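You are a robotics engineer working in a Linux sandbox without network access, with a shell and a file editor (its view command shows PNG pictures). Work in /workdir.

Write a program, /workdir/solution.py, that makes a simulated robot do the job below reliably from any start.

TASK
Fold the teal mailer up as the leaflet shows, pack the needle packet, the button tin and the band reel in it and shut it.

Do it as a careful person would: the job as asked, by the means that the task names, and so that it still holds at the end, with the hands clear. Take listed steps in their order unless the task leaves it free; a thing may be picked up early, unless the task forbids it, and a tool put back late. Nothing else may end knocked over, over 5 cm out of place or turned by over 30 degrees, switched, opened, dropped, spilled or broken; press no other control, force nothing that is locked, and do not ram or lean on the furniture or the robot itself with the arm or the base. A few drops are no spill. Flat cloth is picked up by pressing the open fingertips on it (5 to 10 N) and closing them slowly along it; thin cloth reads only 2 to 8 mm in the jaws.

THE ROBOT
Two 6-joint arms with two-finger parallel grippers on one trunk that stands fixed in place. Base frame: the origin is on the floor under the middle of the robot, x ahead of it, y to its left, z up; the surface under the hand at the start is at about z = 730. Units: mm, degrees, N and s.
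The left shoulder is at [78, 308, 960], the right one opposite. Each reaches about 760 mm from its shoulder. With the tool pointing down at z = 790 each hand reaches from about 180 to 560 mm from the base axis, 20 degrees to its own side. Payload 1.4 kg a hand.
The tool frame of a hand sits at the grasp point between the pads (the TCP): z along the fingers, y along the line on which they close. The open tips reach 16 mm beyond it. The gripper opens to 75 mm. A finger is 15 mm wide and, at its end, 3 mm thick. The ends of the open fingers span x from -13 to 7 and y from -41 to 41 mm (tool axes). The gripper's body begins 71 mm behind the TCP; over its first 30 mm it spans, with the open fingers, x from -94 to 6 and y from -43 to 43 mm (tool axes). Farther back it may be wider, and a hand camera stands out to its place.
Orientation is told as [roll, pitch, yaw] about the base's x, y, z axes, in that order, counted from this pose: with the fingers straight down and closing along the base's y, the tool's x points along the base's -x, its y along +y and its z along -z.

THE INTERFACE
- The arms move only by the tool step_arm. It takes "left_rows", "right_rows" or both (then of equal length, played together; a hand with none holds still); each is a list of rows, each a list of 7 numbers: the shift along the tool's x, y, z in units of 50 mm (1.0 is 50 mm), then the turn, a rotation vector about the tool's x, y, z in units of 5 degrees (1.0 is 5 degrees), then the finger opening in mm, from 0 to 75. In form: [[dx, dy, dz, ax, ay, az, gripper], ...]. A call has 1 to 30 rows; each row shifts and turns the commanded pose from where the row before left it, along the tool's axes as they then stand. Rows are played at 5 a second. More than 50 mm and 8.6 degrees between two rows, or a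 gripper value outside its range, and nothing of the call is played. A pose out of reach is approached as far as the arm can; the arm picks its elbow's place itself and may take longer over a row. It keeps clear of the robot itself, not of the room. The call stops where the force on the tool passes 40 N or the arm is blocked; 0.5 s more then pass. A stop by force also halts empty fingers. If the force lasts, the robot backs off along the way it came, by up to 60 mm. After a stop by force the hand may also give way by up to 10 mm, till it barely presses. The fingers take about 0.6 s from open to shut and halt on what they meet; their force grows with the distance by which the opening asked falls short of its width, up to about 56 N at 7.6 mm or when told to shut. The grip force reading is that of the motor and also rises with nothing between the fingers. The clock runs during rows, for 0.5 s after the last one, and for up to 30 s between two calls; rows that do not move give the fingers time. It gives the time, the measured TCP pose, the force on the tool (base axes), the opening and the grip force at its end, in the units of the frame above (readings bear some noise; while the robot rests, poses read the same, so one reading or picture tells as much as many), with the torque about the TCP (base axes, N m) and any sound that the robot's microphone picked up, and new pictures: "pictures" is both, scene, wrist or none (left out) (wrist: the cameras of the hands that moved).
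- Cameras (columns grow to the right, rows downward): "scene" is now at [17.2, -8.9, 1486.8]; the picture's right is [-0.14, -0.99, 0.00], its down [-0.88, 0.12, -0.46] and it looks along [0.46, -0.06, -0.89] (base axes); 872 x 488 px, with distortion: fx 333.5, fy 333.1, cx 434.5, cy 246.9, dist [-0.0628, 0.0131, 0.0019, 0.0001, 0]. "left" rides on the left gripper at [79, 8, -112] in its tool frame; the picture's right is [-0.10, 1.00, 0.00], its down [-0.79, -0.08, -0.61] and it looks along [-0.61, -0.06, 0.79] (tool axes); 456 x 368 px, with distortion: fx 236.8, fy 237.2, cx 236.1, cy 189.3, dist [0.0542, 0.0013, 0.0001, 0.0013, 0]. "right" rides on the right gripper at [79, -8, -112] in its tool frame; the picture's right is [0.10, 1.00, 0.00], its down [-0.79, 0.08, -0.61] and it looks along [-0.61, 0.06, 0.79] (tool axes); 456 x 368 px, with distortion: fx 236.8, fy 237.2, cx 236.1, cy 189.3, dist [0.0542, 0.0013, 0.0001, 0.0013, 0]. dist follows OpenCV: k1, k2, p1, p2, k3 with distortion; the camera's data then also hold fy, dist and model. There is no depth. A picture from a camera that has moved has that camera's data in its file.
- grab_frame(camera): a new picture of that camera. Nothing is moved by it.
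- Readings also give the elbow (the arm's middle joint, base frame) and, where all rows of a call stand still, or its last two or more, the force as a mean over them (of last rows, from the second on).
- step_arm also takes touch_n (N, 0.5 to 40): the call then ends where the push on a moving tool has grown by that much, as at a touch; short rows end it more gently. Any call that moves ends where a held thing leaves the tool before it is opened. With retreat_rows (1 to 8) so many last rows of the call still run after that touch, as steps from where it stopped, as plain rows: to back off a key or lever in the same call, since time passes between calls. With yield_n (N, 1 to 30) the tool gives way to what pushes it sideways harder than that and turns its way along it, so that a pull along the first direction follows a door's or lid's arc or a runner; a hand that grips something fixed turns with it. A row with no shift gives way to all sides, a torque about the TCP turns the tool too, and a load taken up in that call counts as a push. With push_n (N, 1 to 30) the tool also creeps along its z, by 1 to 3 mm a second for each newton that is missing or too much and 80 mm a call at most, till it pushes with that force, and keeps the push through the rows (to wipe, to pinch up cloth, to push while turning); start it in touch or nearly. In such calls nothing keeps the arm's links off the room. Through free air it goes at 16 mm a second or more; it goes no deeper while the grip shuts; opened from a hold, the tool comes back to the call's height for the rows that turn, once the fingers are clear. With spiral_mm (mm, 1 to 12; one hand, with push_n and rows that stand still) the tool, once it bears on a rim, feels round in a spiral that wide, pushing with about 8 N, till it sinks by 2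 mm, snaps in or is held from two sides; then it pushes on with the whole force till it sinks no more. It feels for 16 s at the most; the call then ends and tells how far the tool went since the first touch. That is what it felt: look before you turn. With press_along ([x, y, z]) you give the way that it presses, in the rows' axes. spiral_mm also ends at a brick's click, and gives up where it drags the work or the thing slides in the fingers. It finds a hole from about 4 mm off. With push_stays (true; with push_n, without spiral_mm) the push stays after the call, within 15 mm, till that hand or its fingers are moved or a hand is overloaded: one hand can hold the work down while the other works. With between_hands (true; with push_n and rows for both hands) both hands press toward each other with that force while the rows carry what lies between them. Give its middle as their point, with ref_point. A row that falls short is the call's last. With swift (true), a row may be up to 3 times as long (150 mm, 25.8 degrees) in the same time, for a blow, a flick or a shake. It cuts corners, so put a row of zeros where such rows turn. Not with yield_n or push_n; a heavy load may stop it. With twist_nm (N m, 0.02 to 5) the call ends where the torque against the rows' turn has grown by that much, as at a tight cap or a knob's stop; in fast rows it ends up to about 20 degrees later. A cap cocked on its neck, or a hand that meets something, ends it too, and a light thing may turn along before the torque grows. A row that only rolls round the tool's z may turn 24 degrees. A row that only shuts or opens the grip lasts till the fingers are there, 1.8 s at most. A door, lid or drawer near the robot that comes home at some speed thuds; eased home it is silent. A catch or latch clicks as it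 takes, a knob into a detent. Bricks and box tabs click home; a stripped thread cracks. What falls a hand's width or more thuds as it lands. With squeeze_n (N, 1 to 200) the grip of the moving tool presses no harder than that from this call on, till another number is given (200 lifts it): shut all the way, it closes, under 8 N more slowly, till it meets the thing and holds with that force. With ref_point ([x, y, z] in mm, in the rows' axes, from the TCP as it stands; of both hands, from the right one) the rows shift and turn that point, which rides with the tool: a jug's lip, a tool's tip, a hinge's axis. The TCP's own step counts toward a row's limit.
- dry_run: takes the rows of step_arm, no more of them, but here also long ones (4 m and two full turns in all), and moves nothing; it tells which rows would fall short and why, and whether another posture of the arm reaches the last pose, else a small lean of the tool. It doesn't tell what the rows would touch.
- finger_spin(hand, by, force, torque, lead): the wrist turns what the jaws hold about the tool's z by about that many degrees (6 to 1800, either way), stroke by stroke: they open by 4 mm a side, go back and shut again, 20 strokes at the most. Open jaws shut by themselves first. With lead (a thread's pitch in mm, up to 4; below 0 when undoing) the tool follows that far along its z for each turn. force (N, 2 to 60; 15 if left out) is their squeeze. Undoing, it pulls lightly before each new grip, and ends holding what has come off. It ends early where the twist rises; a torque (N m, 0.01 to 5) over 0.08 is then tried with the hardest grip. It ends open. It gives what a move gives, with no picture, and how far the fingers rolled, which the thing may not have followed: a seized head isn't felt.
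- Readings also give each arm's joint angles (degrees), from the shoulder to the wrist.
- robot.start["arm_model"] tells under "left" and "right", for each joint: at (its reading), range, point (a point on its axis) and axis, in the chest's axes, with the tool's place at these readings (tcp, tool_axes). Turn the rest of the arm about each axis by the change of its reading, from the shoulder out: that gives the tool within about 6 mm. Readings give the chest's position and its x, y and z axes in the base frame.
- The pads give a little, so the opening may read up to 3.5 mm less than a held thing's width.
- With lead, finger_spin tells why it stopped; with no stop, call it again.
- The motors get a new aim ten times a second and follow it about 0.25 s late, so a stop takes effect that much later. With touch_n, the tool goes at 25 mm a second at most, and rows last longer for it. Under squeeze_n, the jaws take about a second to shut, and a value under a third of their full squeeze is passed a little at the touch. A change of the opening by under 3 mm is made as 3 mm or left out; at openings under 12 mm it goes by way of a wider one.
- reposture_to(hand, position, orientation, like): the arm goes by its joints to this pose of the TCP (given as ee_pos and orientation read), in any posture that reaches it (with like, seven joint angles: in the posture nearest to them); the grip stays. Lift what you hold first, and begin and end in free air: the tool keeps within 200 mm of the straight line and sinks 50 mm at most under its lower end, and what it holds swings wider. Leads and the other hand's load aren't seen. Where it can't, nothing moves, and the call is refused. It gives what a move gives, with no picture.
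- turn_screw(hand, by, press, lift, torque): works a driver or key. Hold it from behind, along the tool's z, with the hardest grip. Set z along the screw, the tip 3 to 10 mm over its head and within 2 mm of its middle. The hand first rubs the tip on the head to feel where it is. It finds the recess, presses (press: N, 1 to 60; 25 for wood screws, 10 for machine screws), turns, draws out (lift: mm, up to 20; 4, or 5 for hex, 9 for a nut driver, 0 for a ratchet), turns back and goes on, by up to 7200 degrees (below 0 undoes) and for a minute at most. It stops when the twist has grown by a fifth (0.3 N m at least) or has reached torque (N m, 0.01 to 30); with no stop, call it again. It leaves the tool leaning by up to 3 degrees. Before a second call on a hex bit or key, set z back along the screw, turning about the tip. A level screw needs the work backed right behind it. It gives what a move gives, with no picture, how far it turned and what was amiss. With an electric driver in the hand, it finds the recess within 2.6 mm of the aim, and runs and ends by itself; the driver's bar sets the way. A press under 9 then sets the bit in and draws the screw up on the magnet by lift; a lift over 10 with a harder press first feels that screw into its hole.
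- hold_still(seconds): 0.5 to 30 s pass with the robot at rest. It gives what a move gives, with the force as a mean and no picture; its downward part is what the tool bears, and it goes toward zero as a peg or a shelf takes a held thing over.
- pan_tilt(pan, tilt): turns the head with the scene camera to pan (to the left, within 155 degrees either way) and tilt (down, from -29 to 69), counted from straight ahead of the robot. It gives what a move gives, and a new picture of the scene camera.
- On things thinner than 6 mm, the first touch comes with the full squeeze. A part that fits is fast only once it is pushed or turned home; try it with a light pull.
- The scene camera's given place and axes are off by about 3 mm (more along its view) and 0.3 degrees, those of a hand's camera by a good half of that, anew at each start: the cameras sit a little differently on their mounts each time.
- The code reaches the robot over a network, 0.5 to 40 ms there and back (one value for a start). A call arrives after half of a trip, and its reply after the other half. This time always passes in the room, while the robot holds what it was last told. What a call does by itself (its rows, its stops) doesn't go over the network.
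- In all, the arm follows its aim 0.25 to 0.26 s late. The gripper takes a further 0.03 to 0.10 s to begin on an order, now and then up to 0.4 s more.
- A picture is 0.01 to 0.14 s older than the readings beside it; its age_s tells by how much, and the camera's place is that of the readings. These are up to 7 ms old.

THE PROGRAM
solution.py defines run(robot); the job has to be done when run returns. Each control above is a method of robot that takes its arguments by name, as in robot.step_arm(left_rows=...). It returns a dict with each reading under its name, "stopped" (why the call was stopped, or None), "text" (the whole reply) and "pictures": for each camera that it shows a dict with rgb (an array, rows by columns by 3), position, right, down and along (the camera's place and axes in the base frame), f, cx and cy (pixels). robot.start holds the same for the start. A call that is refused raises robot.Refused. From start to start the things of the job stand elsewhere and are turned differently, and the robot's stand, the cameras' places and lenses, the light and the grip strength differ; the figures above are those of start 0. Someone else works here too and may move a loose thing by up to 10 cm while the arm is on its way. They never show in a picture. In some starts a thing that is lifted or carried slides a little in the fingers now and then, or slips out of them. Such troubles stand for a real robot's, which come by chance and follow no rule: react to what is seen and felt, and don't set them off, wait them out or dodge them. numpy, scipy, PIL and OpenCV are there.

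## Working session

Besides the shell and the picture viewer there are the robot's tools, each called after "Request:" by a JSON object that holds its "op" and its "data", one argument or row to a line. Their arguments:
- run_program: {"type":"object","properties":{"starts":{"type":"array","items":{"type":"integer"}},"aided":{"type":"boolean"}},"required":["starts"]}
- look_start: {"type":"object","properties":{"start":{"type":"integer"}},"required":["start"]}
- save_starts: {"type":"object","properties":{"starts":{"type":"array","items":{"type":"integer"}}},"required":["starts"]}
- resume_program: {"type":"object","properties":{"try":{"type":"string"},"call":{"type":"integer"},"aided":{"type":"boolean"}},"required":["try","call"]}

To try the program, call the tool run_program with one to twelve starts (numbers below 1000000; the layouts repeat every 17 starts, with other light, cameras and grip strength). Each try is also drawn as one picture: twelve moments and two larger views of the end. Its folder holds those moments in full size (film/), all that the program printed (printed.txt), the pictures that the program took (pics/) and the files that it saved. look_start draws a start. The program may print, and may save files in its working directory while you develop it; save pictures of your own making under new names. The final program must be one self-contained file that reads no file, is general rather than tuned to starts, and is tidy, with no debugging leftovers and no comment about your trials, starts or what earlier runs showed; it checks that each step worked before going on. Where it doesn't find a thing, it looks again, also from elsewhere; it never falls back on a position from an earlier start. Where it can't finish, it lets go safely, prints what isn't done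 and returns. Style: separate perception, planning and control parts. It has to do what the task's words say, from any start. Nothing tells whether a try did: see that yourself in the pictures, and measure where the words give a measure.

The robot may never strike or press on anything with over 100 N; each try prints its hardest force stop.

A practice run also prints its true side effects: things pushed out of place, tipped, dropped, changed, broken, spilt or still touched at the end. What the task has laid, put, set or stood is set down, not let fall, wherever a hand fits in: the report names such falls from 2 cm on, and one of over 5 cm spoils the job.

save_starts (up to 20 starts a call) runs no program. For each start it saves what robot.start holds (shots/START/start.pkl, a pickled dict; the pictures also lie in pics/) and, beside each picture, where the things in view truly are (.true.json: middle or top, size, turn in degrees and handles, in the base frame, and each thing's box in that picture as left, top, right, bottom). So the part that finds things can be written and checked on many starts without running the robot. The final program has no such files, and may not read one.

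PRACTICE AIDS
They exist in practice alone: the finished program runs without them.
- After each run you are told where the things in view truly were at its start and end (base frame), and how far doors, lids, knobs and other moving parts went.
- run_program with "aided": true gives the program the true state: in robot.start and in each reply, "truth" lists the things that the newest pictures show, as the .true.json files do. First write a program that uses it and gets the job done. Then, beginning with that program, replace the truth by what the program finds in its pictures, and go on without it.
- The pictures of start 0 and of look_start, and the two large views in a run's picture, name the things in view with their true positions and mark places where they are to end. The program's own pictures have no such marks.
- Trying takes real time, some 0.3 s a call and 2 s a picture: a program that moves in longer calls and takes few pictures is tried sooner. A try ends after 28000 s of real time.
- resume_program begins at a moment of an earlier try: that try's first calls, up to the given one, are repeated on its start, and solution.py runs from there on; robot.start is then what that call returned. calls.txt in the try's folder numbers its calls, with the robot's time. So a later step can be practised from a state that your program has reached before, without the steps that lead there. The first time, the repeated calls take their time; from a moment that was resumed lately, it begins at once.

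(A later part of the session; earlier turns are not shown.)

Request:
{"op": "run_program", "data": {
  "starts": [226,227,231],
  "aided": true
}}

```text
start 226: the program ran to its end; ended at 624 s after 320 calls; force stops 0; side effects: none; picture: runs/085_start226/film.png
truly, at the start (base frame, mm): teal mailer middle [407.0, 6.0, 731.0], turned -65.0 degrees; needle packet middle [602.0, -167.0, 738.0], turned 145.0 degrees; teal mailer inside top [410.0, 8.0, 733.0], turned -65.0 degrees; button tin middle [417.0, 273.0, 738.0], turned 78.0 degrees; band reel middle [289.0, -284.0, 738.0], turned -112.0 degrees; teal mailer right front ear middle [378.0, -132.0, 731.0], turned to -0.0 degrees (shut 90.0, open 0.0); teal mailer right wall top middle [473.0, -139.0, 731.0], turned to 0.0 degrees (shut 90.0, open 0.0); teal mailer right inner wall middle [488.0, -170.0, 731.0], turned to 0.0 degrees (shut 90.0, open 0.0); teal mailer right outer wall middle [459.0, -107.0, 731.0], turned to -0.0 degrees (shut 90.0, open 0.0); teal mailer left front ear middle [283.0, 75.0, 731.0], turned to -0.0 degrees (shut 90.0, open 0.0); teal mailer front wall middle [329.0, -29.0, 731.0], turned to 0.0 degrees (shut 90.0, open 0.0); teal mailer left outer wall middle [354.0, 120.0, 731.0], turned to -0.0 degrees (shut 90.0, open 0.0); teal mailer left wall top middle [340.0, 152.0, 731.0], turned to 0.0 degrees (shut 90.0, open 0.0); teal mailer left inner wall middle [325.0, 183.0, 731.0], turned to 0.0 degrees (shut 90.0, open 0.0); teal mailer right back ear middle [530.0, -62.0, 731.0], turned to 0.0 degrees (shut 90.0, open 0.0); teal mailer left back ear middle [435.0, 145.0, 731.0], turned to 0.0 degrees (shut 90.0, open 0.0)
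truly, at the end (base frame, mm): teal mailer middle [436.0, 0.0, 731.0], turned -89.0 degrees; needle packet middle [555.0, -316.0, 738.0], turned 178.0 degrees; teal mailer inside top [440.0, 0.0, 733.0], turned -89.0 degrees; button tin middle [316.0, 318.0, 738.0], turned 85.0 degrees; band reel middle [289.0, -284.0, 738.0], turned -112.0 degrees; frame riser middle [315.0, 516.0, 737.0], turned 90.0 degrees; wing nut middle [385.0, 516.0, 739.0], turned 16.0 degrees; frame riser middle [315.0, 574.0, 737.0], turned 90.0 degrees; wing nut middle [385.0, 574.0, 739.0], turned 4.0 degrees; teal mailer left inner wall middle [434.0, 194.0, 732.0], turned to 0.7 degrees (shut 90.0, open 0.0); frame riser middle [315.0, 632.0, 737.0], turned 90.0 degrees; wing nut middle [385.0, 632.0, 739.0], turned -8.0 degrees; heddle block middle [475.0, 615.0, 751.0], turned -84.0 degrees; teal mailer left wall top middle [434.0, 160.0, 732.0], turned to -0.7 degrees (shut 90.0, open 0.0); teal mailer left front ear middle [374.0, 113.0, 761.0], turned to -14.6 degrees (shut 90.0, open 0.0); teal mailer left lid wing middle [501.0, 106.0, 846.0], turned to 0.2 degrees (shut 90.0, open 0.0)
truly, parts that move: teal mailer right front ear turns from 90 (shut) to 0 (open) degrees: -0 at the start, -30.6 to 1.3 on the way, -14.5 at the end; teal mailer right wall top turns from 90 (shut) to 0 (open) degrees: 0 at the start, -0.6 to 0 on the way, -0.1 at the end; teal mailer right inner wall turns from 90 (shut) to 0 (open) degrees: 0 at the start, 0 to 0.7 on the way, 0.5 at the end; teal mailer right outer wall turns from 90 (shut) to 0 (open) degrees: -0 at the start, -0 to 0.4 on the way, 0 at the end; teal mailer left front ear turns from 90 (shut) to 0 (open) degrees: -0 at the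 start, -30.6 to 0.1 on the way, -14.6 at the end; teal mailer front wall turns from 90 (shut) to 0 (open) degrees: 0 at the start, 0 to 149.9 on the way, 88 at the end; teal mailer left outer wall turns from 90 (shut) to 0 (open) degrees: -0 at the start, -1.8 to 0.7 on the way, 0.1 at the end; teal mailer left wall top turns from 90 (shut) to 0 (open) degrees: 0 at the start, -0.8 to 0.4 on the way, -0.7 at the end
the card slipped out of the left hand; trying again
the left hand fell short; trying again
the card slipped out of the right hand; trying again
the right hand did not get hold of the card; trying again
the right hand did not get hold of the card; trying again
the right hand did not get hold of the card; trying again
the right hand did not get hold of the card; trying again
the right hand did not get hold of the card; giving up

start 227: the program ran to its end; ended at 625 s after 322 calls; force stops 0; side effects: none; picture: runs/085_start227/film.png
truly, at the start (base frame, mm): teal mailer middle [444.0, -151.0, 731.0], turned -117.0 degrees; needle packet middle [560.0, -476.0, 738.0], turned -171.0 degrees; teal mailer inside top [447.0, -152.0, 733.0], turned -117.0 degrees; button tin middle [403.0, 163.0, 738.0], turned 164.0 degrees; band reel middle [397.0, -454.0, 738.0], turned -138.0 degrees; teal mailer left front ear middle [420.0, -11.0, 731.0], turned to -0.0 degrees (shut 90.0, open 0.0); teal mailer front wall middle [368.0, -112.0, 731.0], turned to 0.0 degrees (shut 90.0, open 0.0); teal mailer right inner wall middle [356.0, -324.0, 731.0], turned to 0.0 degrees (shut 90.0, open 0.0); teal mailer right front ear middle [317.0, -214.0, 731.0], turned to -0.0 degrees (shut 90.0, open 0.0); teal mailer left outer wall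 middle [500.0, -39.0, 731.0], turned to -0.0 degrees (shut 90.0, open 0.0); teal mailer right wall top middle [371.0, -293.0, 731.0], turned to 0.0 degrees (shut 90.0, open 0.0); teal mailer left wall top middle [516.0, -8.0, 731.0], turned to 0.0 degrees (shut 90.0, open 0.0); teal mailer right outer wall middle [387.0, -262.0, 731.0], turned to -0.0 degrees (shut 90.0, open 0.0); teal mailer left inner wall middle [532.0, 22.0, 731.0], turned to 0.0 degrees (shut 90.0, open 0.0); teal mailer right back ear middle [467.0, -290.0, 731.0], turned to 0.0 degrees (shut 90.0, open 0.0); teal mailer left back ear middle [570.0, -87.0, 731.0], turned to 0.0 degrees (shut 90.0, open 0.0)
truly, at the end (base frame, mm): teal mailer middle [437.0, -1.0, 731.0], turned -93.0 degrees; needle packet middle [560.0, -476.0, 738.0], turned -171.0 degrees; teal mailer inside top [441.0, -1.0, 733.0], turned -93.0 degrees; button tin middle [314.0, 317.0, 738.0], turned -170.0 degrees; band reel middle [397.0, -454.0, 738.0], turned -138.0 degrees; frame riser middle [365.0, 416.0, 737.0], turned 90.0 degrees; frame riser middle [365.0, 474.0, 737.0], turned 90.0 degrees; wing nut middle [435.0, 416.0, 739.0], turned 16.0 degrees; wing nut middle [435.0, 474.0, 739.0], turned 4.0 degrees; frame riser middle [365.0, 532.0, 737.0], turned 90.0 degrees; wing nut middle [435.0, 532.0, 739.0], turned -8.0 degrees; heddle block middle [525.0, 515.0, 751.0], turned -84.0 degrees; teal mailer left inner wall middle [445.0, 193.0, 732.0], turned to 0.7 degrees (shut 90.0, open 0.0); heddle block middle [525.0, 580.0, 751.0], turned -96.0 degrees; teal mailer left front ear middle [381.0, 115.0, 761.0], turned to -15.2 degrees (shut 90.0, open 0.0); teal mailer left wall top middle [444.0, 159.0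, 732.0], turned to 0.0 degrees (shut 90.0, open 0.0)
truly, parts that move: teal mailer left front ear turns from 90 (shut) to 0 (open) degrees: -0 at the start, -31.5 to 1.4 on the way, -15.2 at the end; teal mailer front wall turns from 90 (shut) to 0 (open) degrees: 0 at the start, -0.2 to 150.1 on the way, 88.1 at the end; teal mailer right inner wall turns from 90 (shut) to 0 (open) degrees: 0 at the start, -0.1 to 1.2 on the way, 0.6 at the end; teal mailer right front ear turns from 90 (shut) to 0 (open) degrees: -0 at the start, -31.5 to 0.4 on the way, -15.2 at the end; teal mailer left outer wall turns from 90 (shut) to 0 (open) degrees: -0 at the start, -0.5 to 0.6 on the way, 0 at the end; teal mailer right wall top turns from 90 (shut) to 0 (open) degrees: 0 at the start, -0.8 to 0.5 on the way, -0.7 at the end; teal mailer left wall top turns from 90 (shut) to 0 (open) degrees: 0 at the start, -0.7 to 0 on the way, 0 at the end; teal mailer right outer wall turns from 90 (shut) to 0 (open) degrees: -0 at the start, -2 to 0.5 on the way, 0.1 at the end
the card slipped out of the right hand; trying again
the right hand fell short; trying again
the card slipped out of the right hand; trying again
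the right hand did not get hold of the card; trying again
the right hand did not get hold of the card; trying again
the right hand did not get hold of the card; trying again
the right hand did not get hold of the card; trying again
the right hand did not get hold of the card; giving up

start 231: the program ran to its end; ended at 796 s after 403 calls; force stops 0; side effects: none; picture: runs/085_start231/film.png
truly, at the start (base frame, mm): teal mailer middle [476.0, 118.0, 731.0], turned 164.0 degrees; needle packet middle [458.0, -315.0, 738.0], turned 7.0 degrees; teal mailer inside top [474.0, 114.0, 733.0], turned 164.0 degrees; button tin middle [353.0, 334.0, 738.0], turned -50.0 degrees; band reel middle [359.0, -248.0, 738.0], turned 102.0 degrees; teal mailer tuck flap middle [408.0, -123.0, 731.0], turned to -0.0 degrees (shut 90.0, open 0.0); teal mailer lid middle [430.0, -45.0, 731.0], turned to -0.0 degrees (shut 90.0, open 0.0); teal mailer right lid wing middle [328.0, -17.0, 731.0], turned to 0.0 degrees (shut 90.0, open 0.0); teal mailer left lid wing middle [531.0, -74.0, 731.0], turned to 0.0 degrees (shut 90.0, open 0.0); teal mailer right inner wall middle [289.0, 170.0, 731.0], turned to -0.0 degrees (shut 90.0, open 0.0); teal mailer right wall top middle [322.0, 161.0, 731.0], turned to -0.0 degrees (shut 90.0, open 0.0); teal mailer right outer wall middle [355.0, 152.0, 731.0], turned to -0.0 degrees (shut 90.0, open 0.0); teal mailer back wall middle [452.0, 35.0, 731.0], turned to -0.0 degrees (shut 90.0, open 0.0); teal mailer right back ear middle [343.0, 68.0, 731.0], turned to 0.0 degrees (shut 90.0, open 0.0); teal mailer right front ear middle [389.0, 229.0, 731.0], turned to -0.0 degrees (shut 90.0, open 0.0); teal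 mailer left back ear middle [562.0, 6.0, 731.0], turned to 0.0 degrees (shut 90.0, open 0.0)
truly, at the end (base frame, mm): teal mailer middle [438.0, 1.0, 731.0], turned -92.0 degrees; needle packet middle [554.0, -319.0, 738.0], turned -2.0 degrees; teal mailer inside top [442.0, 1.0, 733.0], turned -92.0 degrees; button tin middle [353.0, 334.0, 738.0], turned -50.0 degrees; band reel middle [315.0, -320.0, 738.0], turned 88.0 degrees; frame riser middle [365.0, 566.0, 737.0], turned 90.0 degrees; wing nut middle [435.0, 566.0, 739.0], turned 16.0 degrees; frame riser middle [365.0, 624.0, 737.0], turned 90.0 degrees; teal mailer left inner wall middle [445.0, 195.0, 732.0], turned to 0.5 degrees (shut 90.0, open 0.0); wing nut middle [435.0, 624.0, 739.0], turned 4.0 degrees; teal mailer left wall top middle [443.0, 161.0, 732.0], turned to -0.3 degrees (shut 90.0, open 0.0); teal mailer left front ear middle [381.0, 116.0, 761.0], turned to -10.7 degrees (shut 90.0, open 0.0); frame riser middle [365.0, 682.0, 737.0], turned 90.0 degrees; teal mailer left lid wing middle [518.0, 103.0, 845.0], turned to 0.2 degrees (shut 90.0, open 0.0); wing nut middle [435.0, 682.0, 739.0], turned -8.0 degrees; teal mailer left outer wall middle [442.0, 126.0, 732.0], turned to 0.0 degrees (shut 90.0, open 0.0)
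truly, parts that move: teal mailer tuck flap turns from 90 (shut) to 0 (open) degrees: -0 at the start, -1.8 to 0.9 on the way, 0.8 at the end; teal mailer lid turns from 90 (shut) to 0 (open) degrees: -0 at the start, -0.6 to 9.1 on the way, 0.5 at the end; teal mailer right lid wing turns from 90 (shut) to 0 (open) degrees: 0 at the start, 0 to 0.2 on the way, 0.2 at the end; teal mailer left lid wing turns from 90 (shut) to 0 (open) degrees: 0 at the start, 0 to 0.2 on the way, 0.2 at the end; teal mailer right inner wall turns from 90 (shut) to 0 (open) degrees: -0 at the start, -0 to 1.5 on the way, 0.7 at the end; teal mailer right wall top turns from 90 (shut) to 0 (open) degrees: -0 at the start, -0.8 to 1 on the way, -0.8 at the end; teal mailer right outer wall turns from 90 (shut) to 0 (open) degrees: -0 at the start, -2.4 to 0.6 on the way, 0.1 at the end; teal mailer back wall turns from 90 (shut) to 0 (open) degrees: -0 at the start, -0.1 to 143.6 on the way, 78.4 at the end
too few pictures show the blank well; trying again
the card slipped out of the right hand; trying again
the right hand fell short; trying again
the card slipped out of the right hand; trying again
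the right hand did not get hold of the card; trying again
the right hand did not get hold of the card; trying again
the right hand did not get hold of the card; trying again
the right hand did not get hold of the card; trying again
the right hand did not get hold of the card; giving up
```

```bash
cd /workdir && ls runs | tail -15 && cat solution.py && cat dev/harness.py && wc -l src/*.py
```

```text
079_start209
079_start211
079_start213
079_start218
079_start219
080_start204
081_start204
082_start204
083_start204
084_start226
084_start227
084_start231
085_start226
085_start227
085_start231
import sys; sys.path.insert(0,'/workdir/dev')
from harness import *
FAULTS += [['raise_front_wall:rig.go(folder, To(at(folder, 52, -138',1,'other'],
 ['ear:require&hold_front_wall:slide_held',1],
 ['ear:require&fold_ear:rig.go(side, way(angle - 10',3,'other'],
 ['get_under_flap:rig.go(side, To(at(side, 245',1,'hold'],
 ['roll_flap:rig.go(side, *[flap_way(side, roll) for roll in stretch',9,'hold'],
 ['fold_tuck:rig.go(side, way(68',1,'hold'],
 ['fold_wing:rig.go(side, way((angle',3,'hold'],

]
run=runner(0,99)
"""dev only: runs the job with logging, truth comparison and stage snapshots"""
import sys,pickle,traceback,builtins,time,copy,importlib.util,os; sys.path.insert(0,'/workdir')
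import numpy as np
np.set_printoptions(precision=1,suppress=True,linewidth=200)
import final as F
_f=[None]
def Pr(*a):
    if _f[0] is None: _f[0]=open('out.txt','w')
    builtins.print(*a,file=_f[0],flush=True)
TN={'front wall':'front','back wall':'back','lid':'lid','tuck flap':'tuck'}
for h in('left','right'):
    for a,b in {'front ear':'front ear','back ear':'back ear','outer wall':'outer','wall top':'top','inner wall':'inner','lid wing':'wing'}.items(): TN[f'{h} {a}']=f'{h} {b}'
short=lambda n:''.join(w[0] for w in n.split()) if ' ' in n else n[0].upper()
def truth(r):
    v={}
    for t in r.get('truth',[]):
        n=t['name']
        if n=='teal mailer': v.update(x=t['centre'][0],y=t['centre'][1],yaw=t['yaw'],tilt=t['tilt'])
        elif n.startswith('teal mailer ') and n[12:] in TN: v[TN[n[12:]]]=ANG(t)
        elif n in('needle packet','button tin','band reel'): v[n]=(np.array(t['centre']),t['yaw'],t['tilt'])
    return v
def ANG(t): return t.get('now',0)
FAULTS=[]; WATCH=set(); SHOW=['back','front','lid','tuck','left wing','right wing']
class Tap:
    def __init__(s,robot,n=0): s.rb=robot; s.start=robot.start; s.Refused=robot.Refused; s.log=[]; s.n=n; s.rig=None; s.true={}; s.t=0
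    def __getattr__(s,name):
        def call(**k):
            watch=name=='step_arm' and any(f.name in WATCH for f in traceback.extract_stack())
            if watch: k['pictures']='scene'
            if name=='step_arm' and FAULTS:
                src=' '.join(f'{f.name}:{f.line}' for f in traceback.extract_stack() if f.filename.endswith('final.py'))
                for F_ in FAULTS:
                    if all(w in src for w in F_[0].split('&')):
                        F_[1]-=1
                        if F_[1]==0:
                            h=[x for x in('left','right') if s.rig.arms[-1 if x=='left' else 1].opening<1 and (x+'_rows' in k)!=('other' in F_ or 'hold' in F_)][0]; up=[[0,0,-.7,0,0,0,0]]*2*('high' in F_)
                            out=[[0,0,-.6,0,0,0,30]]*2*s.rig.arms[-1 if h=='left' else 1].pinching; s.rb.step_arm(**{h+'_rows':up+[[0]*7]*len(up)+[[0]*6+[30 if out else 75]]*8+out}); s.rb.step_arm(**{h+'_rows':[[0]*6+[0]]*4+[[0,0,.7,0,0,0,0]]*len(up)}); s.n+=2; Pr(f'#{s.n} FAULT',F_[0],h)
            r=getattr(s.rb,name)(**k); s.n+=1; s.t=r.get('time',s.t); s.true.update(truth(r))
            fr=[f for f in traceback.extract_stack()[:-1] if f.filename.endswith('final.py') and f.name not in('play','move','go','fly','view','<listcomp>','attempt','run','take','wait')]
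            s.log.append(dict(n=s.n,call=name,r={a:b for a,b in r.items() if a!='text'},where=' '.join(f'{f.name}:{f.lineno}' for f in fr[-3:]),mailer=s.rig and s.rig.mailer.values))
            if watch:
                t=s.true; s.log[-1]['true']=dict(t)
                Pr(f"#{s.n} t={s.t:.0f} true ({t['x']:.0f},{t['y']:.0f},{t['yaw']:.0f}) tilt {t['tilt']:.0f}",' '.join(f"{short(n)}={t.get(n,np.nan):.0f}" for n in SHOW))
            if r.get('stopped'): Pr(f'#{s.n} STOP',r['stopped'],s.log[-1]['where'])
            for a in r:
                if a=='heard' or ' hand' in a: Pr(f'#{s.n} NOTE',a,r[a])
            return r
        return call
def instrument(tap,verbose):
    look=F.look
    def look2(rig,*c,**k):
        try: return look(rig,*c,**k)
        finally:
            m=rig.mailer; t=tap.true; c=[k for x in c for k in([x] if isinstance(x,str) else x[0])]; who=traceback.extract_stack()[-2].name
            d=f"d({m['x']-t['x']:.0f},{m['y']-t['y']:.0f},{F.wrap(m.yaw-t['yaw']):.0f})" if 'x' in t else ''
            if who=='take_stock': d+=' things '+' '.join(f"{n.split()[1]}{m.local(t[n][0]).round()}" for n in('needle packet','button tin','band reel') if n in t)
            Pr(f"#{tap.n} {who} ({m['x']:.0f},{m['y']:.0f},{m.yaw:.0f}) {d}",' '.join(f"{short(n)}={m[n]:.0f}/{t.get(n,np.nan):.0f}" for n in F.PANELS if n in c or abs(m[n]-t.get(n,m[n]))>(11 if n[-3:] in('top','ner') else 7)))
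    F.look=look2
    mv=F.Rig.move
    def move(s,paths,fingers=None,*a,**k):
        r=mv(s,paths,fingers,*a,**k); info={}
        for h in paths:
            f=(fingers or {}).get(h,0); p=s.tip(h,f)[0]; info[h]=(p,p-s.tip(h,f,True)[0],s.push(h,f),s.arms[h].gap)
        tap.log[-1]['info']=info
        return r
    F.Rig.move=move
    def pr(*a): Pr(f'#{tap.n} >>>',*a); builtins.print(*a)
    F.print=pr
def runner(first=0,last=99,prev=None,extra=None,verbose=0,tries=None):
    """prev: run folder whose snapshot before stage `first` is resumed"""
    def run(robot):
        tap=Tap(robot); instrument(tap,verbose); snaps={}
        if prev:
            snaps=pickle.load(open(f'/workdir/runs/{prev}/snaps.pkl','rb')); tap.n,blob=snaps[first]; job=pickle.loads(blob); job.rig.robot=tap; snaps={k:v for k,v in snaps.items() if k<=first}; fresh=F.Job(F.Rig(tap)); job.__dict__={**fresh.__dict__,**job.__dict__}; job.rig.__dict__={**fresh.rig.__dict__,**job.rig.__dict__}
        else: job=F.Job(F.Rig(tap))
        tap.rig=job.rig
        def snap(i):
            job.rig.robot=None; keep=job.sightings
            if i>1: job.sightings=[]
            snaps[i]=(tap.n,pickle.dumps(job)); job.rig.robot=tap; job.sightings=keep
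        try:
            for i,(name,stage) in enumerate(job.stages()):
                if first<=i<=last:
                    snap(i); Pr(f'== {i} {name} from #{tap.n} t={tap.t:.0f}'); F.attempt(job.rig,stage,*([tries] if tries else [])); snap(i+1)
            if extra: extra(job,tap)
            if last>=14:
                tap.hold_still(seconds=30); tap.grab_frame(camera='scene'); Pr('after 30 s', ' '.join(f"{short(n)}={tap.true.get(n,np.nan):.0f}" for n in SHOW))
            Pr(f'== end #{tap.n} t={tap.t:.0f}')
        except Exception: Pr(traceback.format_exc()[-500:])
        finally:
            pickle.dump(dict(start=tap.start,log=tap.log),open('log.pkl','wb')); pickle.dump(snaps,open('snaps.pkl','wb'))
    return run
   246 src/a_geometry.py
   331 src/b_perception.py
   127 src/b_things.py
    96 src/b_zcal.py
   248 src/c_control.py
   247 src/d_planning.py
   585 src/e_skills.py
   129 src/f_things.py
   290 src/g_job.py
  2299 total
```

```bash
cd /workdir && tail -60 runs/085_start226/out.txt | cut -c1-220
```

```text
== 1 put the blank in place from #45 t=107
#47 place_blank (408,8,-65) d(1,2,-0) 
#72 place_blank (408,8,-65) d(1,2,-0) 
#74 drag (408,8,-65) d(1,2,-0) 
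#78 place_blank (342,9,-62) d(2,1,-0) 
#81 place_blank (342,9,-62) d(2,1,-0) 
== 2 fold the back wall up from #112 t=250
#113 back_wall (342,8,-62) d(2,0,-0) B=0/-0 lbe=1/0 rbe=0/0
#116 approach (342,8,-62) d(2,0,-0) B=0/-0
#120 work_under_edge (342,8,-62) d(2,0,-0) 
#127 start_back_wall (342,8,-62) d(1,-0,1) B=12/8
#132 approach (342,8,-63) d(1,0,0) B=17/16
#138 finish_back_wall (342,8,-63) d(2,0,0) B=76/76
#157 finish_back_wall (341,8,-62) d(1,1,1) B=89/88 lbe=-20/-17 rbe=-19/-17
== 3 fold the front wall up from #157 t=349
#158 front_wall (341,8,-62) d(1,1,1) F=2/0 B=89/88 lfe=-4/0 rfe=-0/1
#161 approach (341,8,-62) d(1,1,1) B=89/88
#166 raise_front_wall (440,3,-90) d(2,1,-0) B=79/79
#170 FAULT raise_front_wall:rig.go(folder, To(at(folder, 52, -138 left
#171 >>> the card slipped out of the left hand; trying again
#177 front_wall (428,0,-90) d(1,0,0) F=2/1 B=77/77 lfe=-1/0 rfe=-3/1
#179 NOTE left hand out of reach, approached as far as the arm can row 12 (row 12: joint 4 at its end (1 is at the shoulder); short by 9.0 mm and 3.0 degrees)
#179 >>> the left hand fell short; trying again
#182 NOTE left hand out of reach, approached as far as the arm can row 1 (row 1: joint 4 at its end (1 is at the shoulder); short by 18.0 mm and 0.0 degrees)
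#183 NOTE left hand out of reach, approached as far as the arm can row 1 (row 1: joint 4 at its end (1 is at the shoulder); short by 10.0 mm and 0.0 degrees)
#187 front_wall (428,0,-90) d(1,0,0) F=2/1 B=77/77 lfe=-1/0 rfe=-3/1
#190 approach (428,1,-90) d(1,1,0) B=77/77
#195 raise_front_wall (440,1,-90) d(2,1,-0) B=79/79
#204 raise_front_wall (436,1,-89) d(1,1,-0) F=18/18 B=85/84
#214 raise_front_wall (436,1,-89) d(1,1,1) F=44/43 B=85/84
#217 approach (436,1,-89) d(1,1,1) B=84/84
#239 raise_front_wall (438,1,-89) d(2,1,-0) F=87/88 B=85/84 lfe=-14/-15 rfe=-14/-15
== 4 fold the left front ear in from #239 t=494
#243 inspect (437,1,-89) d(1,1,-0) F=88/88 B=84/84 lfe=-14/-15
#245 approach (437,1,-89) d(1,1,-0) 
#249 FAULT ear:require&hold_front_wall:slide_held right
#250 >>> the card slipped out of the right hand; trying again
#259 inspect (437,1,-89) d(1,1,-0) F=88/88 B=84/84 lfe=-14/-15
#261 approach (438,1,-89) d(2,1,-0) 
#263 >>> the right hand did not get hold of the card; trying again
#272 inspect (437,1,-89) d(1,1,-0) F=88/88 B=84/84 lfe=-14/-15
#274 approach (438,1,-89) d(2,1,-0) 
#276 >>> the right hand did not get hold of the card; trying again
#285 inspect (437,1,-89) d(1,1,-0) F=88/88 B=84/84 lfe=-14/-15
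#287 approach (438,1,-89) d(2,1,-0) 
#289 >>> the right hand did not get hold of the card; trying again
#298 inspect (437,1,-89) d(1,1,-0) F=88/88 B=84/84 lfe=-14/-15
#300 approach (438,1,-89) d(2,1,-0) 
#302 >>> the right hand did not get hold of the card; trying again
#311 inspect (437,1,-89) d(1,1,-0) F=88/88 B=84/84 lfe=-14/-15
#313 approach (438,1,-89) d(2,1,-0) 
#315 >>> the right hand did not get hold of the card; giving up
Traceback (most recent call last):
  File "/workdir/dev/harness.py", line 84, in run
    snap(i); Pr(f'== {i} {name} from #{tap.n} t={tap.t:.0f}'); F.attempt(job.rig,stage,*([tries] if tries else [])); snap(i+1)
                                                               ~~~~~~~~~^^^^^^^^^^^^^^^^^^^^^^^^^^^^^^^^^^^^^^^^^^^
  File "/workdir/final.py", line 2287, in attempt
    raise Failed("no try is left")
final.Failed: no try is left
```

```bash
cd /workdir && cat src/c_control.py src/d_planning.py
```

```text
# ------------------------------------------------------------------------------ control

To = collections.namedtuple("To", "tip axes opening force", defaults=(None,) * 4)
To.__doc__ = "A waypoint: a fingertip's place, the tool's axes, the opening and the push.  What is left out stays."
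PAUSE = To()

STIFFNESS = np.array([80.0, 80, 80, 10, 10, 10])    # N m per radian of each joint's servo
FRICTION = np.array([0.17, 0.66, 0.35, 0.2, 0.3, 0.3])    # degrees by which a moving motor trails
BACKLASH = np.array([0.13, 0, 0, 0, 0, 0])
FLEX = 0.08    # a link gives by this share of its servo's give
TRIM_LIMIT = np.array([2.0, 2, 2, 8, 8, 8])
EMPTY_GAP = 0.5    # shut fingers that read less hold nothing


class Arm:
    """One arm: where its joints stand, and what it was last told."""

    def __init__(self, start, side):
        self.side, self.name, self.chain = side, NAME[side], Chain(start, side)
        self.errors = ArmErrors(self.chain)
        self.opening, self.loaded, self.pinching = 75.0, False, False
        self.read(start)
        self.restart()

    def read(self, reply):
        roll, pitch, yaw = reply[self.name + "_orientation"]
        axes = rot(Z * yaw) @ rot(Y * pitch) @ rot(X * roll) @ FINGERS_DOWN
        self.motors = self.chain.solve(np.array(reply[self.name + "_ee_pos"], float), axes,
                                       np.array(reply[self.name + "_joint angles"], float)[JOINTS])[0]
        self.gap = float(reply[self.name + "_opening"])

    def restart(self):
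        """The robot's command starts afresh from about where the arm stands."""
        self.goal, self.command, self.adrift = self.motors, self.motors, True
        self.slide, self.trim, self.force = np.zeros(6), np.zeros(6), NO_FORCE

    @property
    def give(self):
        """Degrees by which a load holds each motor off its command."""
        return self.command - self.motors - FRICTION * self.slide

    @property
    def joints(self):
        return self.motors - BACKLASH * self.slide - FLEX * self.give

    def finger(self, finger, opening=None):
        """The end of one finger (+1, -1), or the point between both (0), in tool axes."""
        return np.array([0.0, finger * ((self.opening if opening is None else opening) / 2 + 1), TIP])

    def reach(self, p, R, seed=None):
        """The joint angles at which the TCP truly has this pose; at a joint's limit the tool may lean a little."""
        q, axes = seed, R
        for _ in range(5):
            q, error = self.errors.joints_for(p, axes, q)
            if error > 1 or norm(rot_vector(R.T @ axes)) > 15:
                break
            if self.chain.margin(q) > 1.5:
                return q
            q = q.clip(*(self.chain.range + [2.5, -2.5]).T)
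            axes = self.errors.tool_pose(q)[1]
        raise Failed(f"the {self.name} hand cannot reach {np.round(p)}")

    def leverage(self, q, lever):
        """Joint torques in N m per newton at a point that lies `lever` from the TCP."""
        p, _, points, axes = self.chain.links(q)
        return np.cross(axes, p + lever - points) / 1000

    def row(self, q, opening, force, lever):
        """The step_arm row that brings the soft joints to q while the point at `lever` exerts the force."""
        self.slide = np.clip(self.slide + (q - self.goal) / 0.15, -1, 1)
        give = (1 + FLEX) * np.degrees(self.leverage(q, lever) @ force / STIFFNESS)
        command = q + self.trim + (FRICTION + BACKLASH) * self.slide + give
        p, R = self.chain.pose(self.command)
        while True:
            p_next, R_next = self.chain.pose(command)
            shift, turn = R.T @ (p_next - p), rot_vector(R.T @ R_next)
            if norm(shift) < 49 and norm(turn) < 8.4:
                break
            command = self.command + 0.9 * (command - self.command)
        self.goal, self.command, self.opening, self.force = q, command, opening, force
        self.pinching = self.pinching and opening == 0
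        return [float(v) for v in (*(shift / 50), *(turn / 5), opening)]


class Rig:
    """Both arms and the cameras.  Waypoints count in the mailer's frame unless another is named."""

    def __init__(self, robot):
        self.robot = robot
        self.arms = {side: Arm(robot.start, side) for side in SIDES}
        self.calibration = Calibration({side: arm.chain for side, arm in self.arms.items()})
        self.mailer = Mailer(x=400.0, yaw=-90.0)
        self.clicks = 0

    def calibrate(self, calibration):
        self.calibration = calibration
        for side, arm in self.arms.items():
            arm.errors = calibration.arms[side]

    def anchor(self, *sides):
        """In free air, tell an arm its pose outright if a call that ended early has left its command in doubt."""
        for arm in (self.arms[side] for side in sides if self.arms[side].adrift):
            p, R = arm.chain.pose(arm.command)
            R = R @ FINGERS_DOWN
            turns = np.degrees([np.arctan2(R[2, 1], R[2, 2]), -np.arcsin(R[2, 0]), np.arctan2(R[1, 0], R[0, 0])])
            self.take(self.robot.reposture_to(hand=arm.name, position=p.tolist(), orientation=turns.tolist(),
                                              like=np.insert(arm.command, 2, 0).tolist()))
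            arm.adrift = False

    def turn_head(self, pan):
        self.take(self.robot.pan_tilt(pan=pan, tilt=62))

    def view(self, camera=HEAD):
        """A new picture, with its camera's true pose and with the arms masked."""
        picture = self.robot.grab_frame(camera=NAME[camera])["pictures"][NAME[camera]]
        position, axes = told_pose(picture)
        if camera == HEAD:
            shot = Shot(HEAD, None, (position, axes))
        else:
            p, R = self.arms[camera].chain.pose(self.arms[camera].motors)
            shot = Shot(camera, self.arms[camera].joints, (R.T @ (position - p), R.T @ axes))
        view = View(picture, *self.calibration.camera_pose(shot))
        view.shot = shot
        if camera == HEAD:
            view.hide_hull(PLATFORM_HULL)
        for side, arm in self.arms.items():
            view.hide_gripper(*arm.errors.tool_pose(arm.joints), arm.gap)
            if side != camera:
                centres, radii = arm.errors.spheres(arm.joints, arm.gap)
                view.hide(centres[FINGER_SPHERES:], radii[FINGER_SPHERES:] + 7)
        return view

    def tip(self, side, finger=0, goal=False, frame=None):
        """Where a fingertip is (or is meant to be), and the tool's axes."""
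        arm, frame = self.arms[side], frame or self.mailer
        p, R = arm.errors.tool_pose(arm.goal if goal else arm.joints)
        return frame.local(p + R @ arm.finger(finger)), frame.axes.T @ R

    def push(self, side, finger=0):
        """The force that a fingertip exerts, from how far the motors trail their command."""
        arm = self.arms[side]
        leverage = arm.leverage(arm.joints, arm.errors.tool_pose(arm.joints)[1] @ arm.finger(finger))
        torque = np.radians(arm.give) * STIFFNESS
        weight = 1 / (np.radians(FRICTION + 0.15) * STIFFNESS)
        return np.linalg.lstsq(leverage * weight[:, None], torque * weight, rcond=None)[0] @ self.mailer.axes

    def steps(self, side, path, finger, frame, step, by_joints):
        """The path cut into rows: (joints, opening, force, lever) each."""
        arm = self.arms[side]
        tip, axes = self.tip(side, finger, True, frame)
        now, q, rows = To(tip, axes, arm.opening, arm.force @ frame.axes), arm.goal, []
        for way in path:
            way = To(*[old if new is None else np.asarray(new, float) for old, new in zip(now, way)])
            turn = rot_vector(now.axes.T @ way.axes)
            count = max(1, norm(way.tip - now.tip) / step, norm(turn) / 6.5, norm(way.force - now.force) / 1.5,
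                        abs(way.opening - now.opening) / 15 * abs(finger))
            if by_joints:
                R = frame.axes @ way.axes
                q_from, q_to = q, arm.reach(frame.world(way.tip) - R @ arm.finger(finger, way.opening), R)
                count = max(count, np.abs(q_to - q_from).max() / 4.5)
            for u in np.linspace(0, 1, int(np.ceil(count - 1e-3)) + 1)[1:]:
                opening = float(now.opening + (way.opening - now.opening) * (u if finger else 1))
                R = frame.axes @ now.axes @ rot(turn * u)
                lever = R @ arm.finger(finger, opening)
                if by_joints:
                    q = q_from + (q_to - q_from) * u
                else:
                    q = arm.reach(frame.world(now.tip + (way.tip - now.tip) * u) - lever, R, q)
                rows.append((q, opening, frame.axes @ (now.force + (way.force - now.force) * u), lever))
            now = way
        return rows

    def move(self, paths, fingers=None, frame=None, step=20.0, by_joints=False, trim=None, **options):
        """Play paths (side: waypoints) together.

        `fingers` tells which fingertip the waypoints mean.  `trim` is the share of the present
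        joint error to add to the command from now on; without it, earlier trim fades out.
        """
        plan = {side: self.steps(side, path, (fingers or {}).get(side, 0), frame or self.mailer, step, by_joints)
                for side, path in paths.items()}
        count = max(map(len, plan.values()))
        trims = {}
        for side, rows in plan.items():
            arm = self.arms[side]
            rows += rows[-1:] * (count - len(rows))
            final = np.zeros(6) if trim is None else arm.trim + trim * (arm.goal - arm.joints)
            trims[side] = np.linspace(arm.trim, final.clip(-TRIM_LIMIT, TRIM_LIMIT), count + 1)[1:]
        return self.play(plan, trims, options)

    def play(self, plan, trims, options, tries=3):
        count = len(next(iter(plan.values())))
        for first in range(0, count, 30):
            rows, told = collections.defaultdict(list), collections.defaultdict(list)
            for (side, steps), index in itertools.product(plan.items(), range(first, min(count, first + 30))):
                arm = self.arms[side]
                arm.trim = trims[side][index]
                rows[arm.name + "_rows"].append(arm.row(*steps[index]))
                told[arm].append((arm.goal, arm.command, arm.force))
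            reply = self.take(self.robot.step_arm(**rows, **options))
            if reply["stopped"]:
                return self.after_stop(reply["stopped"], plan, options, first, tries)
            short = re.search(r"(left|right) hand[^\n]*?row (\d+)", "\n".join(
                f"{key} {value}" for key, value in reply.items() if key.startswith(("left hand", "right hand"))))
            if short:
                for arm, states in told.items():
                    arm.goal, arm.command, arm.force, arm.adrift = *states[int(short[2]) - 1], True
                raise Failed(f"the {short[1]} hand fell short")
            self.check_pinches()

    def check_pinches(self):
        for arm in self.arms.values():
            if arm.pinching and arm.gap < EMPTY_GAP:
                raise Failed(f"the card slipped out of the {arm.name} hand")

    def after_stop(self, reason, plan, options, first, tries):
        """A grip that slid along the card ends a call too: then go on from there.  Other stops fail."""
        resting = {side: (arm.goal, arm.opening, arm.force, arm.errors.tool_pose(arm.goal)[1] @ arm.finger(0))
                   for side, arm in self.arms.items() if side not in plan}
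        for arm in self.arms.values():
            arm.restart()
        if "left the tool" not in reason or not tries or any(arm.loaded for arm in self.arms.values()):
            raise Failed(reason)
        self.check_pinches()
        apart = sum(np.array([norm(step[0] - self.arms[side].joints) for step in steps[first:first + 30]])
                    for side, steps in plan.items())
        first += int(apart.argmin())
        plan = {side: steps[first:first + 1] * 2 + steps[first:] for side, steps in plan.items()}
        count = len(next(iter(plan.values())))
        plan.update({side: [step] * count for side, step in resting.items()})
        return self.play(plan, {side: np.zeros((count, 6)) for side in plan}, options, tries - 1)

    def go(self, side, *path, finger=0, **options):
        return self.move({side: path}, {side: finger}, **options)

    def fly(self, side, *path, **options):
        """Go through free air, by the joints."""
        return self.go(side, *path, step=35.0, by_joints=True, **options)

    def wait(self, seconds):
        return self.take(self.robot.hold_still(seconds=seconds))

    def take(self, reply):
        for arm in self.arms.values():
            arm.read(reply)
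        self.clicks += str(reply.get("heard", "")).count("click")
        return reply


# ----------------------------------------------------------------------------- planning

# Between which distances ahead of the robot the arms reach well for each kind of work on the box.
REACH = {"front wall": (427, 447), "front ears": (402, 418), "sides": (381, 401), "tuck": (374, 386), "lid": (363, 398)}


def work_pose(work):
    return Mailer(x=float(np.mean(REACH[work])), yaw=-90.0)


def well_placed(mailer, work):
    return REACH[work][0] <= mailer["x"] <= REACH[work][1] and apart(mailer, work_pose(work).but(x=mailer["x"])) < 26


def home(side):
    return To(at(side, 400, 340, 230), aim(side, 0, 10), 75, NO_FORCE)


def radial(side, point):
    """Heading, in the room's frame, and distance of a base-frame point from this side's shoulder."""
    ahead, inward = point[0] - 60, 300 + side * point[1]
    return np.degrees(np.arctan2(inward, ahead)), np.hypot(ahead, inward)


def body_clearance(centres, radii):
    """Distance of an arm's spheres from the robot's own platform, shoulders and mast."""
    x, y, z = centres.T
    platform = np.hypot(np.maximum(x - PLATFORM_EDGE, 0), np.maximum(z - PLATFORM_TOP, 0)) - radii
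    shoulder = np.where(z < 1010, np.hypot(x - 60, np.abs(y) - 300) - radii - 60, np.inf)[:-4]
    return min(platform.min(), shoulder.min(), (np.hypot(x, y) - radii - 40).min())


def leaflet_clearance(centres, radii, foot):
    return (foot - 15 + 0.3 * (centres[:, 2] - TABLE) - centres[:, 0] - radii).min()


def posture(rig, side, way, clearance=10):
    """The joint angles for a waypoint if the arm takes it with ease, else None."""
    arm, R = rig.arms[side], ROOM.axes @ way.axes
    try:
        q = arm.reach(ROOM.world(way.tip) - R[:, 2] * TIP, R)
    except Failed:
        return None
    easy = arm.chain.margin(q) > 8 and q[2] > 20 and body_clearance(*arm.errors.spheres(q, way.opening)) > clearance
    return q if easy else None


def survey_poses(rig, side, foot, count, seed):
    """Flights to poses from which the hand's camera sees the blank, in postures as unlike as may be."""
    arm, target, found = rig.arms[side], ROOM.local(rig.mailer.world([0, 50, 0])), []

    def free(q, height):
        centres, radii = arm.errors.spheres(q, 75)
        return (leaflet_clearance(centres, radii, foot) > 15 and (centres[:, 2] - radii).min() > TABLE + height
                and body_clearance(centres, radii) > 8 and (side * centres[:, 1]).max() < 190)

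    def direct(a, b):
        return all(free(q, 30) for q in np.linspace(a, b, 9)[1:-1])

    rest = posture(rig, side, home(side))
    low, high = [-20, 0, -95, -70, -70, 210], [125, 62, 135, 70, 70, 330]
    for heading, tilt, roll, dx, dy, distance in np.random.default_rng(seed).uniform(low, high, (700, 6)):
        axes = aim(side, heading, tilt, roll)
        along = axes @ [-0.61, 0, 0.79]
        way = To(target + [dx, dy, 0] - along * distance + axes @ [-79, 0, 128], axes, 75)
        q = posture(rig, side, way) if along[2] < -0.5 and 45 < way.tip[2] < 210 else None
        if q is not None and free(q, 42) and direct(rest, q):
            found.append((q, way))
    scale, chosen = np.array([1.5, 1.5, 1, 1.5, 1.5, 0.5]), []
    for _ in range(min(count, len(found))):
        others = [q for q, _ in chosen] or [np.mean([q for q, _ in found], 0)]
        chosen.append(max(found, key=lambda option: min(norm((option[0] - q) * scale) for q in others)))
    chosen.sort(key=lambda option: option[0][5])
    return [[way] if direct(before, q) else [home(side), way]
            for before, (q, way) in zip([rest] + [q for q, _ in chosen], chosen)]


def search_poses(mailer):
    """Hands and poses in the room's frame from which to look into the box, if it stands, and over the table."""
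    over_box = [(side, To(ROOM.local(mailer.world(at(side, 60, -22, 115))), rot(X * 17) @ aim(side, 90, 5))) for side in SIDES]
    over_table = [(side, To(at(side, 310, ahead, 150), aim(side, heading, 5)))
                  for side in SIDES for ahead, heading in ((330, 40), (430, 0), (300, -50))]
    return over_box * int(mailer["front"] > 45) + over_table


def between(a, b, share):
    """The mailer's pose on its way from a to b."""
    x, y, _ = a.origin + share * (b.origin - a.origin)
    return a.but(x=x, y=y, yaw=a.yaw + share * wrap(b.yaw - a.yaw))


def apart(a, b):
    """About how far the mailer's outer parts lie from each other in two poses."""
    return norm(a.origin - b.origin) + 2.5 * abs(wrap(a.yaw - b.yaw))


NEAREST_PRESS = 295.0    # nearer to the robot than this, the table may end
DRAG_POINTS = [(0, -90), (0, 0), (0, 85), (0, 245)] + [(side * x, y) for side in SIDES for x, y in
                                                        ((185, 0), (120, 0), (55, -85), (55, 85), (55, 180))]


def plan_drag(rig, goal, foot):
    """For each hand the flat point that it presses and its axes, to slide the blank to the goal; or None."""
    poses = [between(rig.mailer, goal, share) for share in (0, 0.5, 1)]
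    options = {side: [] for side in SIDES}
    for side, point, swing in itertools.product(SIDES, DRAG_POINTS, (0, 55, -40)):
        spots = [pose.world([*point, 3]) for pose in poses]
        heading, distance = radial(side, spots[1])
        axes = aim(side, heading + swing, np.interp(distance, [400, 620], [18, 45]))
        if min(spot[0] for spot in spots) < NEAREST_PRESS or (swing and distance > 480):
            continue
        joints = [posture(rig, side, To(ROOM.local(spot + Z * up), axes, 0), 32)
                  for spot, up in zip(spots + spots[::2], (0, 0, 0, 50, 50))]
        if all(q is not None for q in joints):
            spheres = [rig.arms[side].errors.spheres(q, 0) for q in joints[:3]]
            if min(leaflet_clearance(*s, foot) for s in spheres) > 0:
                options[side].append((np.array([*point, 3.0]), axes, spheres, 0.4 * abs(swing) + 0.7 * max(0, distance - 420)))

    def merit(pair):
        (a, _, spheres_a, cost_a), (b, _, spheres_b, cost_b) = pair
        gap = min((np.linalg.norm(ca[:, None] - cb, axis=2) - ra[:, None] - rb).min()
                  for (ca, ra), (cb, rb) in zip(spheres_a, spheres_b))
        return min(norm(a - b), 320) - cost_a - cost_b if gap > 30 and norm(a - b) > 140 else -np.inf

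    best = max(itertools.product(*options.values()), key=merit, default=None)
    return None if best is None or merit(best) == -np.inf else {side: o[:2] for side, o in zip(SIDES, best)}


class Floor:
    """The part of the table that has to be free of things: a map of the distance from it."""

    CELL = 5.0

    def __init__(self, polygons):
        self.grid = table_grid(self.CELL)
        free = np.ones(self.grid[0].shape, np.uint8)
        for polygon in polygons:
            cv2.fillConvexPoly(free, self.cells(polygon)[:, ::-1].copy(), 0)
        self.distance = cv2.distanceTransform(free, cv2.DIST_L2, 5) * self.CELL

    def cells(self, points):
        return ((np.asarray(points)[..., :2] - [self.grid[0][0, 0], self.grid[1][0, 0]]) / self.CELL).round().astype(np.int32)

    def room(self, point):
        return self.distance[tuple(np.clip(self.cells(point), 0, np.array(self.distance.shape) - 1))]


def swept(mailer, goal):
    """Base-frame outlines of the flat blank on its way to the goal."""
    return [between(mailer, goal, share).world(outline) for share in np.linspace(0, 1, 12) for outline in OUTLINES]


WORK_ZONE = [np.array([(150, -245), (640, -245), (640, 245), (150, 245)]),
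             np.array([(385, -330), (480, -330), (480, 330), (385, 330)])]
BOX_ZONE = [np.array([(150, -150), (640, -150), (640, 150), (150, 150)])]


def grasp_headings(thing, side):
    """Headings in the room's frame with which the jaws can take the thing, the easiest first."""
    heading, _ = radial(side, thing.place)
    if thing.kind == "packet":
        heading += wrap(side * thing.yaw - heading, 180)
        return [heading, wrap(heading + 180)]
    return [heading + turn for turn in (0, 30, -30, 60, -60, 90)]


HOVER = 100.0    # from this height the hand comes down on a thing


def grip_height(axes):
    """How high over its floor the fingers' end takes a thing."""
    return 3 + 6 * abs(axes[2, 0])


def can_handle(rig, side, place, axes, others):
    """Whether the open hand can go down to this place with these axes, clear of the other things."""
    joints = [posture(rig, side, To(ROOM.local(place) + Z * up, axes, 75)) for up in (5, HOVER)]
    if any(q is None for q in joints):
        return False
    centres, radii = rig.arms[side].errors.spheres(joints[0], 75)
    low = centres[:, 2] - radii < TABLE + THING_HEIGHT + 4
    return all((np.linalg.norm((centres - other.place)[low, :2], axis=1) - radii[low]).min() > other.radius
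               for other in others)


def plan_grasp(rig, thing, others, tilts=(10, 20, -10, 33, -22, 45), sides=SIDES):
    """The hand, heading and tilt with which to take the thing, or None."""
    for side in sorted(sides, key=lambda side: side * thing.place[1]):
        for tilt, heading in itertools.product(tilts, grasp_headings(thing, side)):
            if can_handle(rig, side, thing.place, aim(side, heading, tilt), others):
                return side, heading, tilt
    return None


PACKING_TILT = {"packet": 31, "disc": 10}
SLOT_PITCH = 45.0


def in_the_way(thing):
    """Whether a thing, given in the mailer's frame, lies where a disc or a wing of the lid has to go."""
    if thing.kind == "packet":
        return abs(thing.place[0]) + 0.6 * abs(wrap(thing.yaw - 90, 180)) > 13
    return abs(thing.place[0]) > SLOT_PITCH + 8


def fingers_fit(thing):
    """Whether the fingers find room round a thing in the box, which is given in the mailer's frame."""
    if thing.kind == "packet":
        return abs(thing.place[0]) < 45 and abs(wrap(thing.yaw - 90, 180)) < 25
    return -9 < thing.place[1] < 22


def plan_packing(rig, thing, others, free_slots):
    """The hand, heading and tilt with which the thing can go into the box, and its slot there; or None.

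    The packet lies across the middle (slot 0) with a disc on either side of it.
    """
    for side in sorted(SIDES, key=lambda side: side * thing.place[1]):
        if thing.kind == "packet":
            slot, tilts = 0, (PACKING_TILT["packet"],)
        else:
            slot, tilts = (side, (PACKING_TILT["disc"], 18, 0, -10)) if side in free_slots else (-side, (25,))
        grasp = plan_grasp(rig, thing, others, tilts, (side,))
        if grasp:
            return (*grasp, slot)
    return None


def plan_parking(rig, side, thing, tilt, others, floor):
    """A free place out of the way where this hand can set the thing down, and the heading for it; or None."""
    widest = max([330.0] + [-side * other.place[1] for other in (thing, *others) if abs(other.place[1]) < 430])
    places = [np.array([x, -side * y, TABLE]) for x in range(315, 570, 15) for y in np.arange(widest, 200, -15)]
    places = [p for p in places if floor.room(p) > thing.radius + 12
              and all(norm(p - other.place) > thing.radius + other.radius + 35 for other in others)]
    for place in sorted(places, key=lambda p: 0.15 * norm(p - thing.place) - min(floor.room(p), 65)):
        for swing in (0, 30):
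            heading = radial(side, place)[0] + swing
            if all(can_handle(rig, side, place, aim(side, heading, t), others) for t in (tilt, PACKING_TILT[thing.kind])):
                return place, heading
    return None


def distance_to_way(point, a, b):
    share = np.clip((point - a) @ (b - a) / max(1.0, (b - a) @ (b - a)), 0, 1)
    return norm(a + share * (b - a) - point)
```

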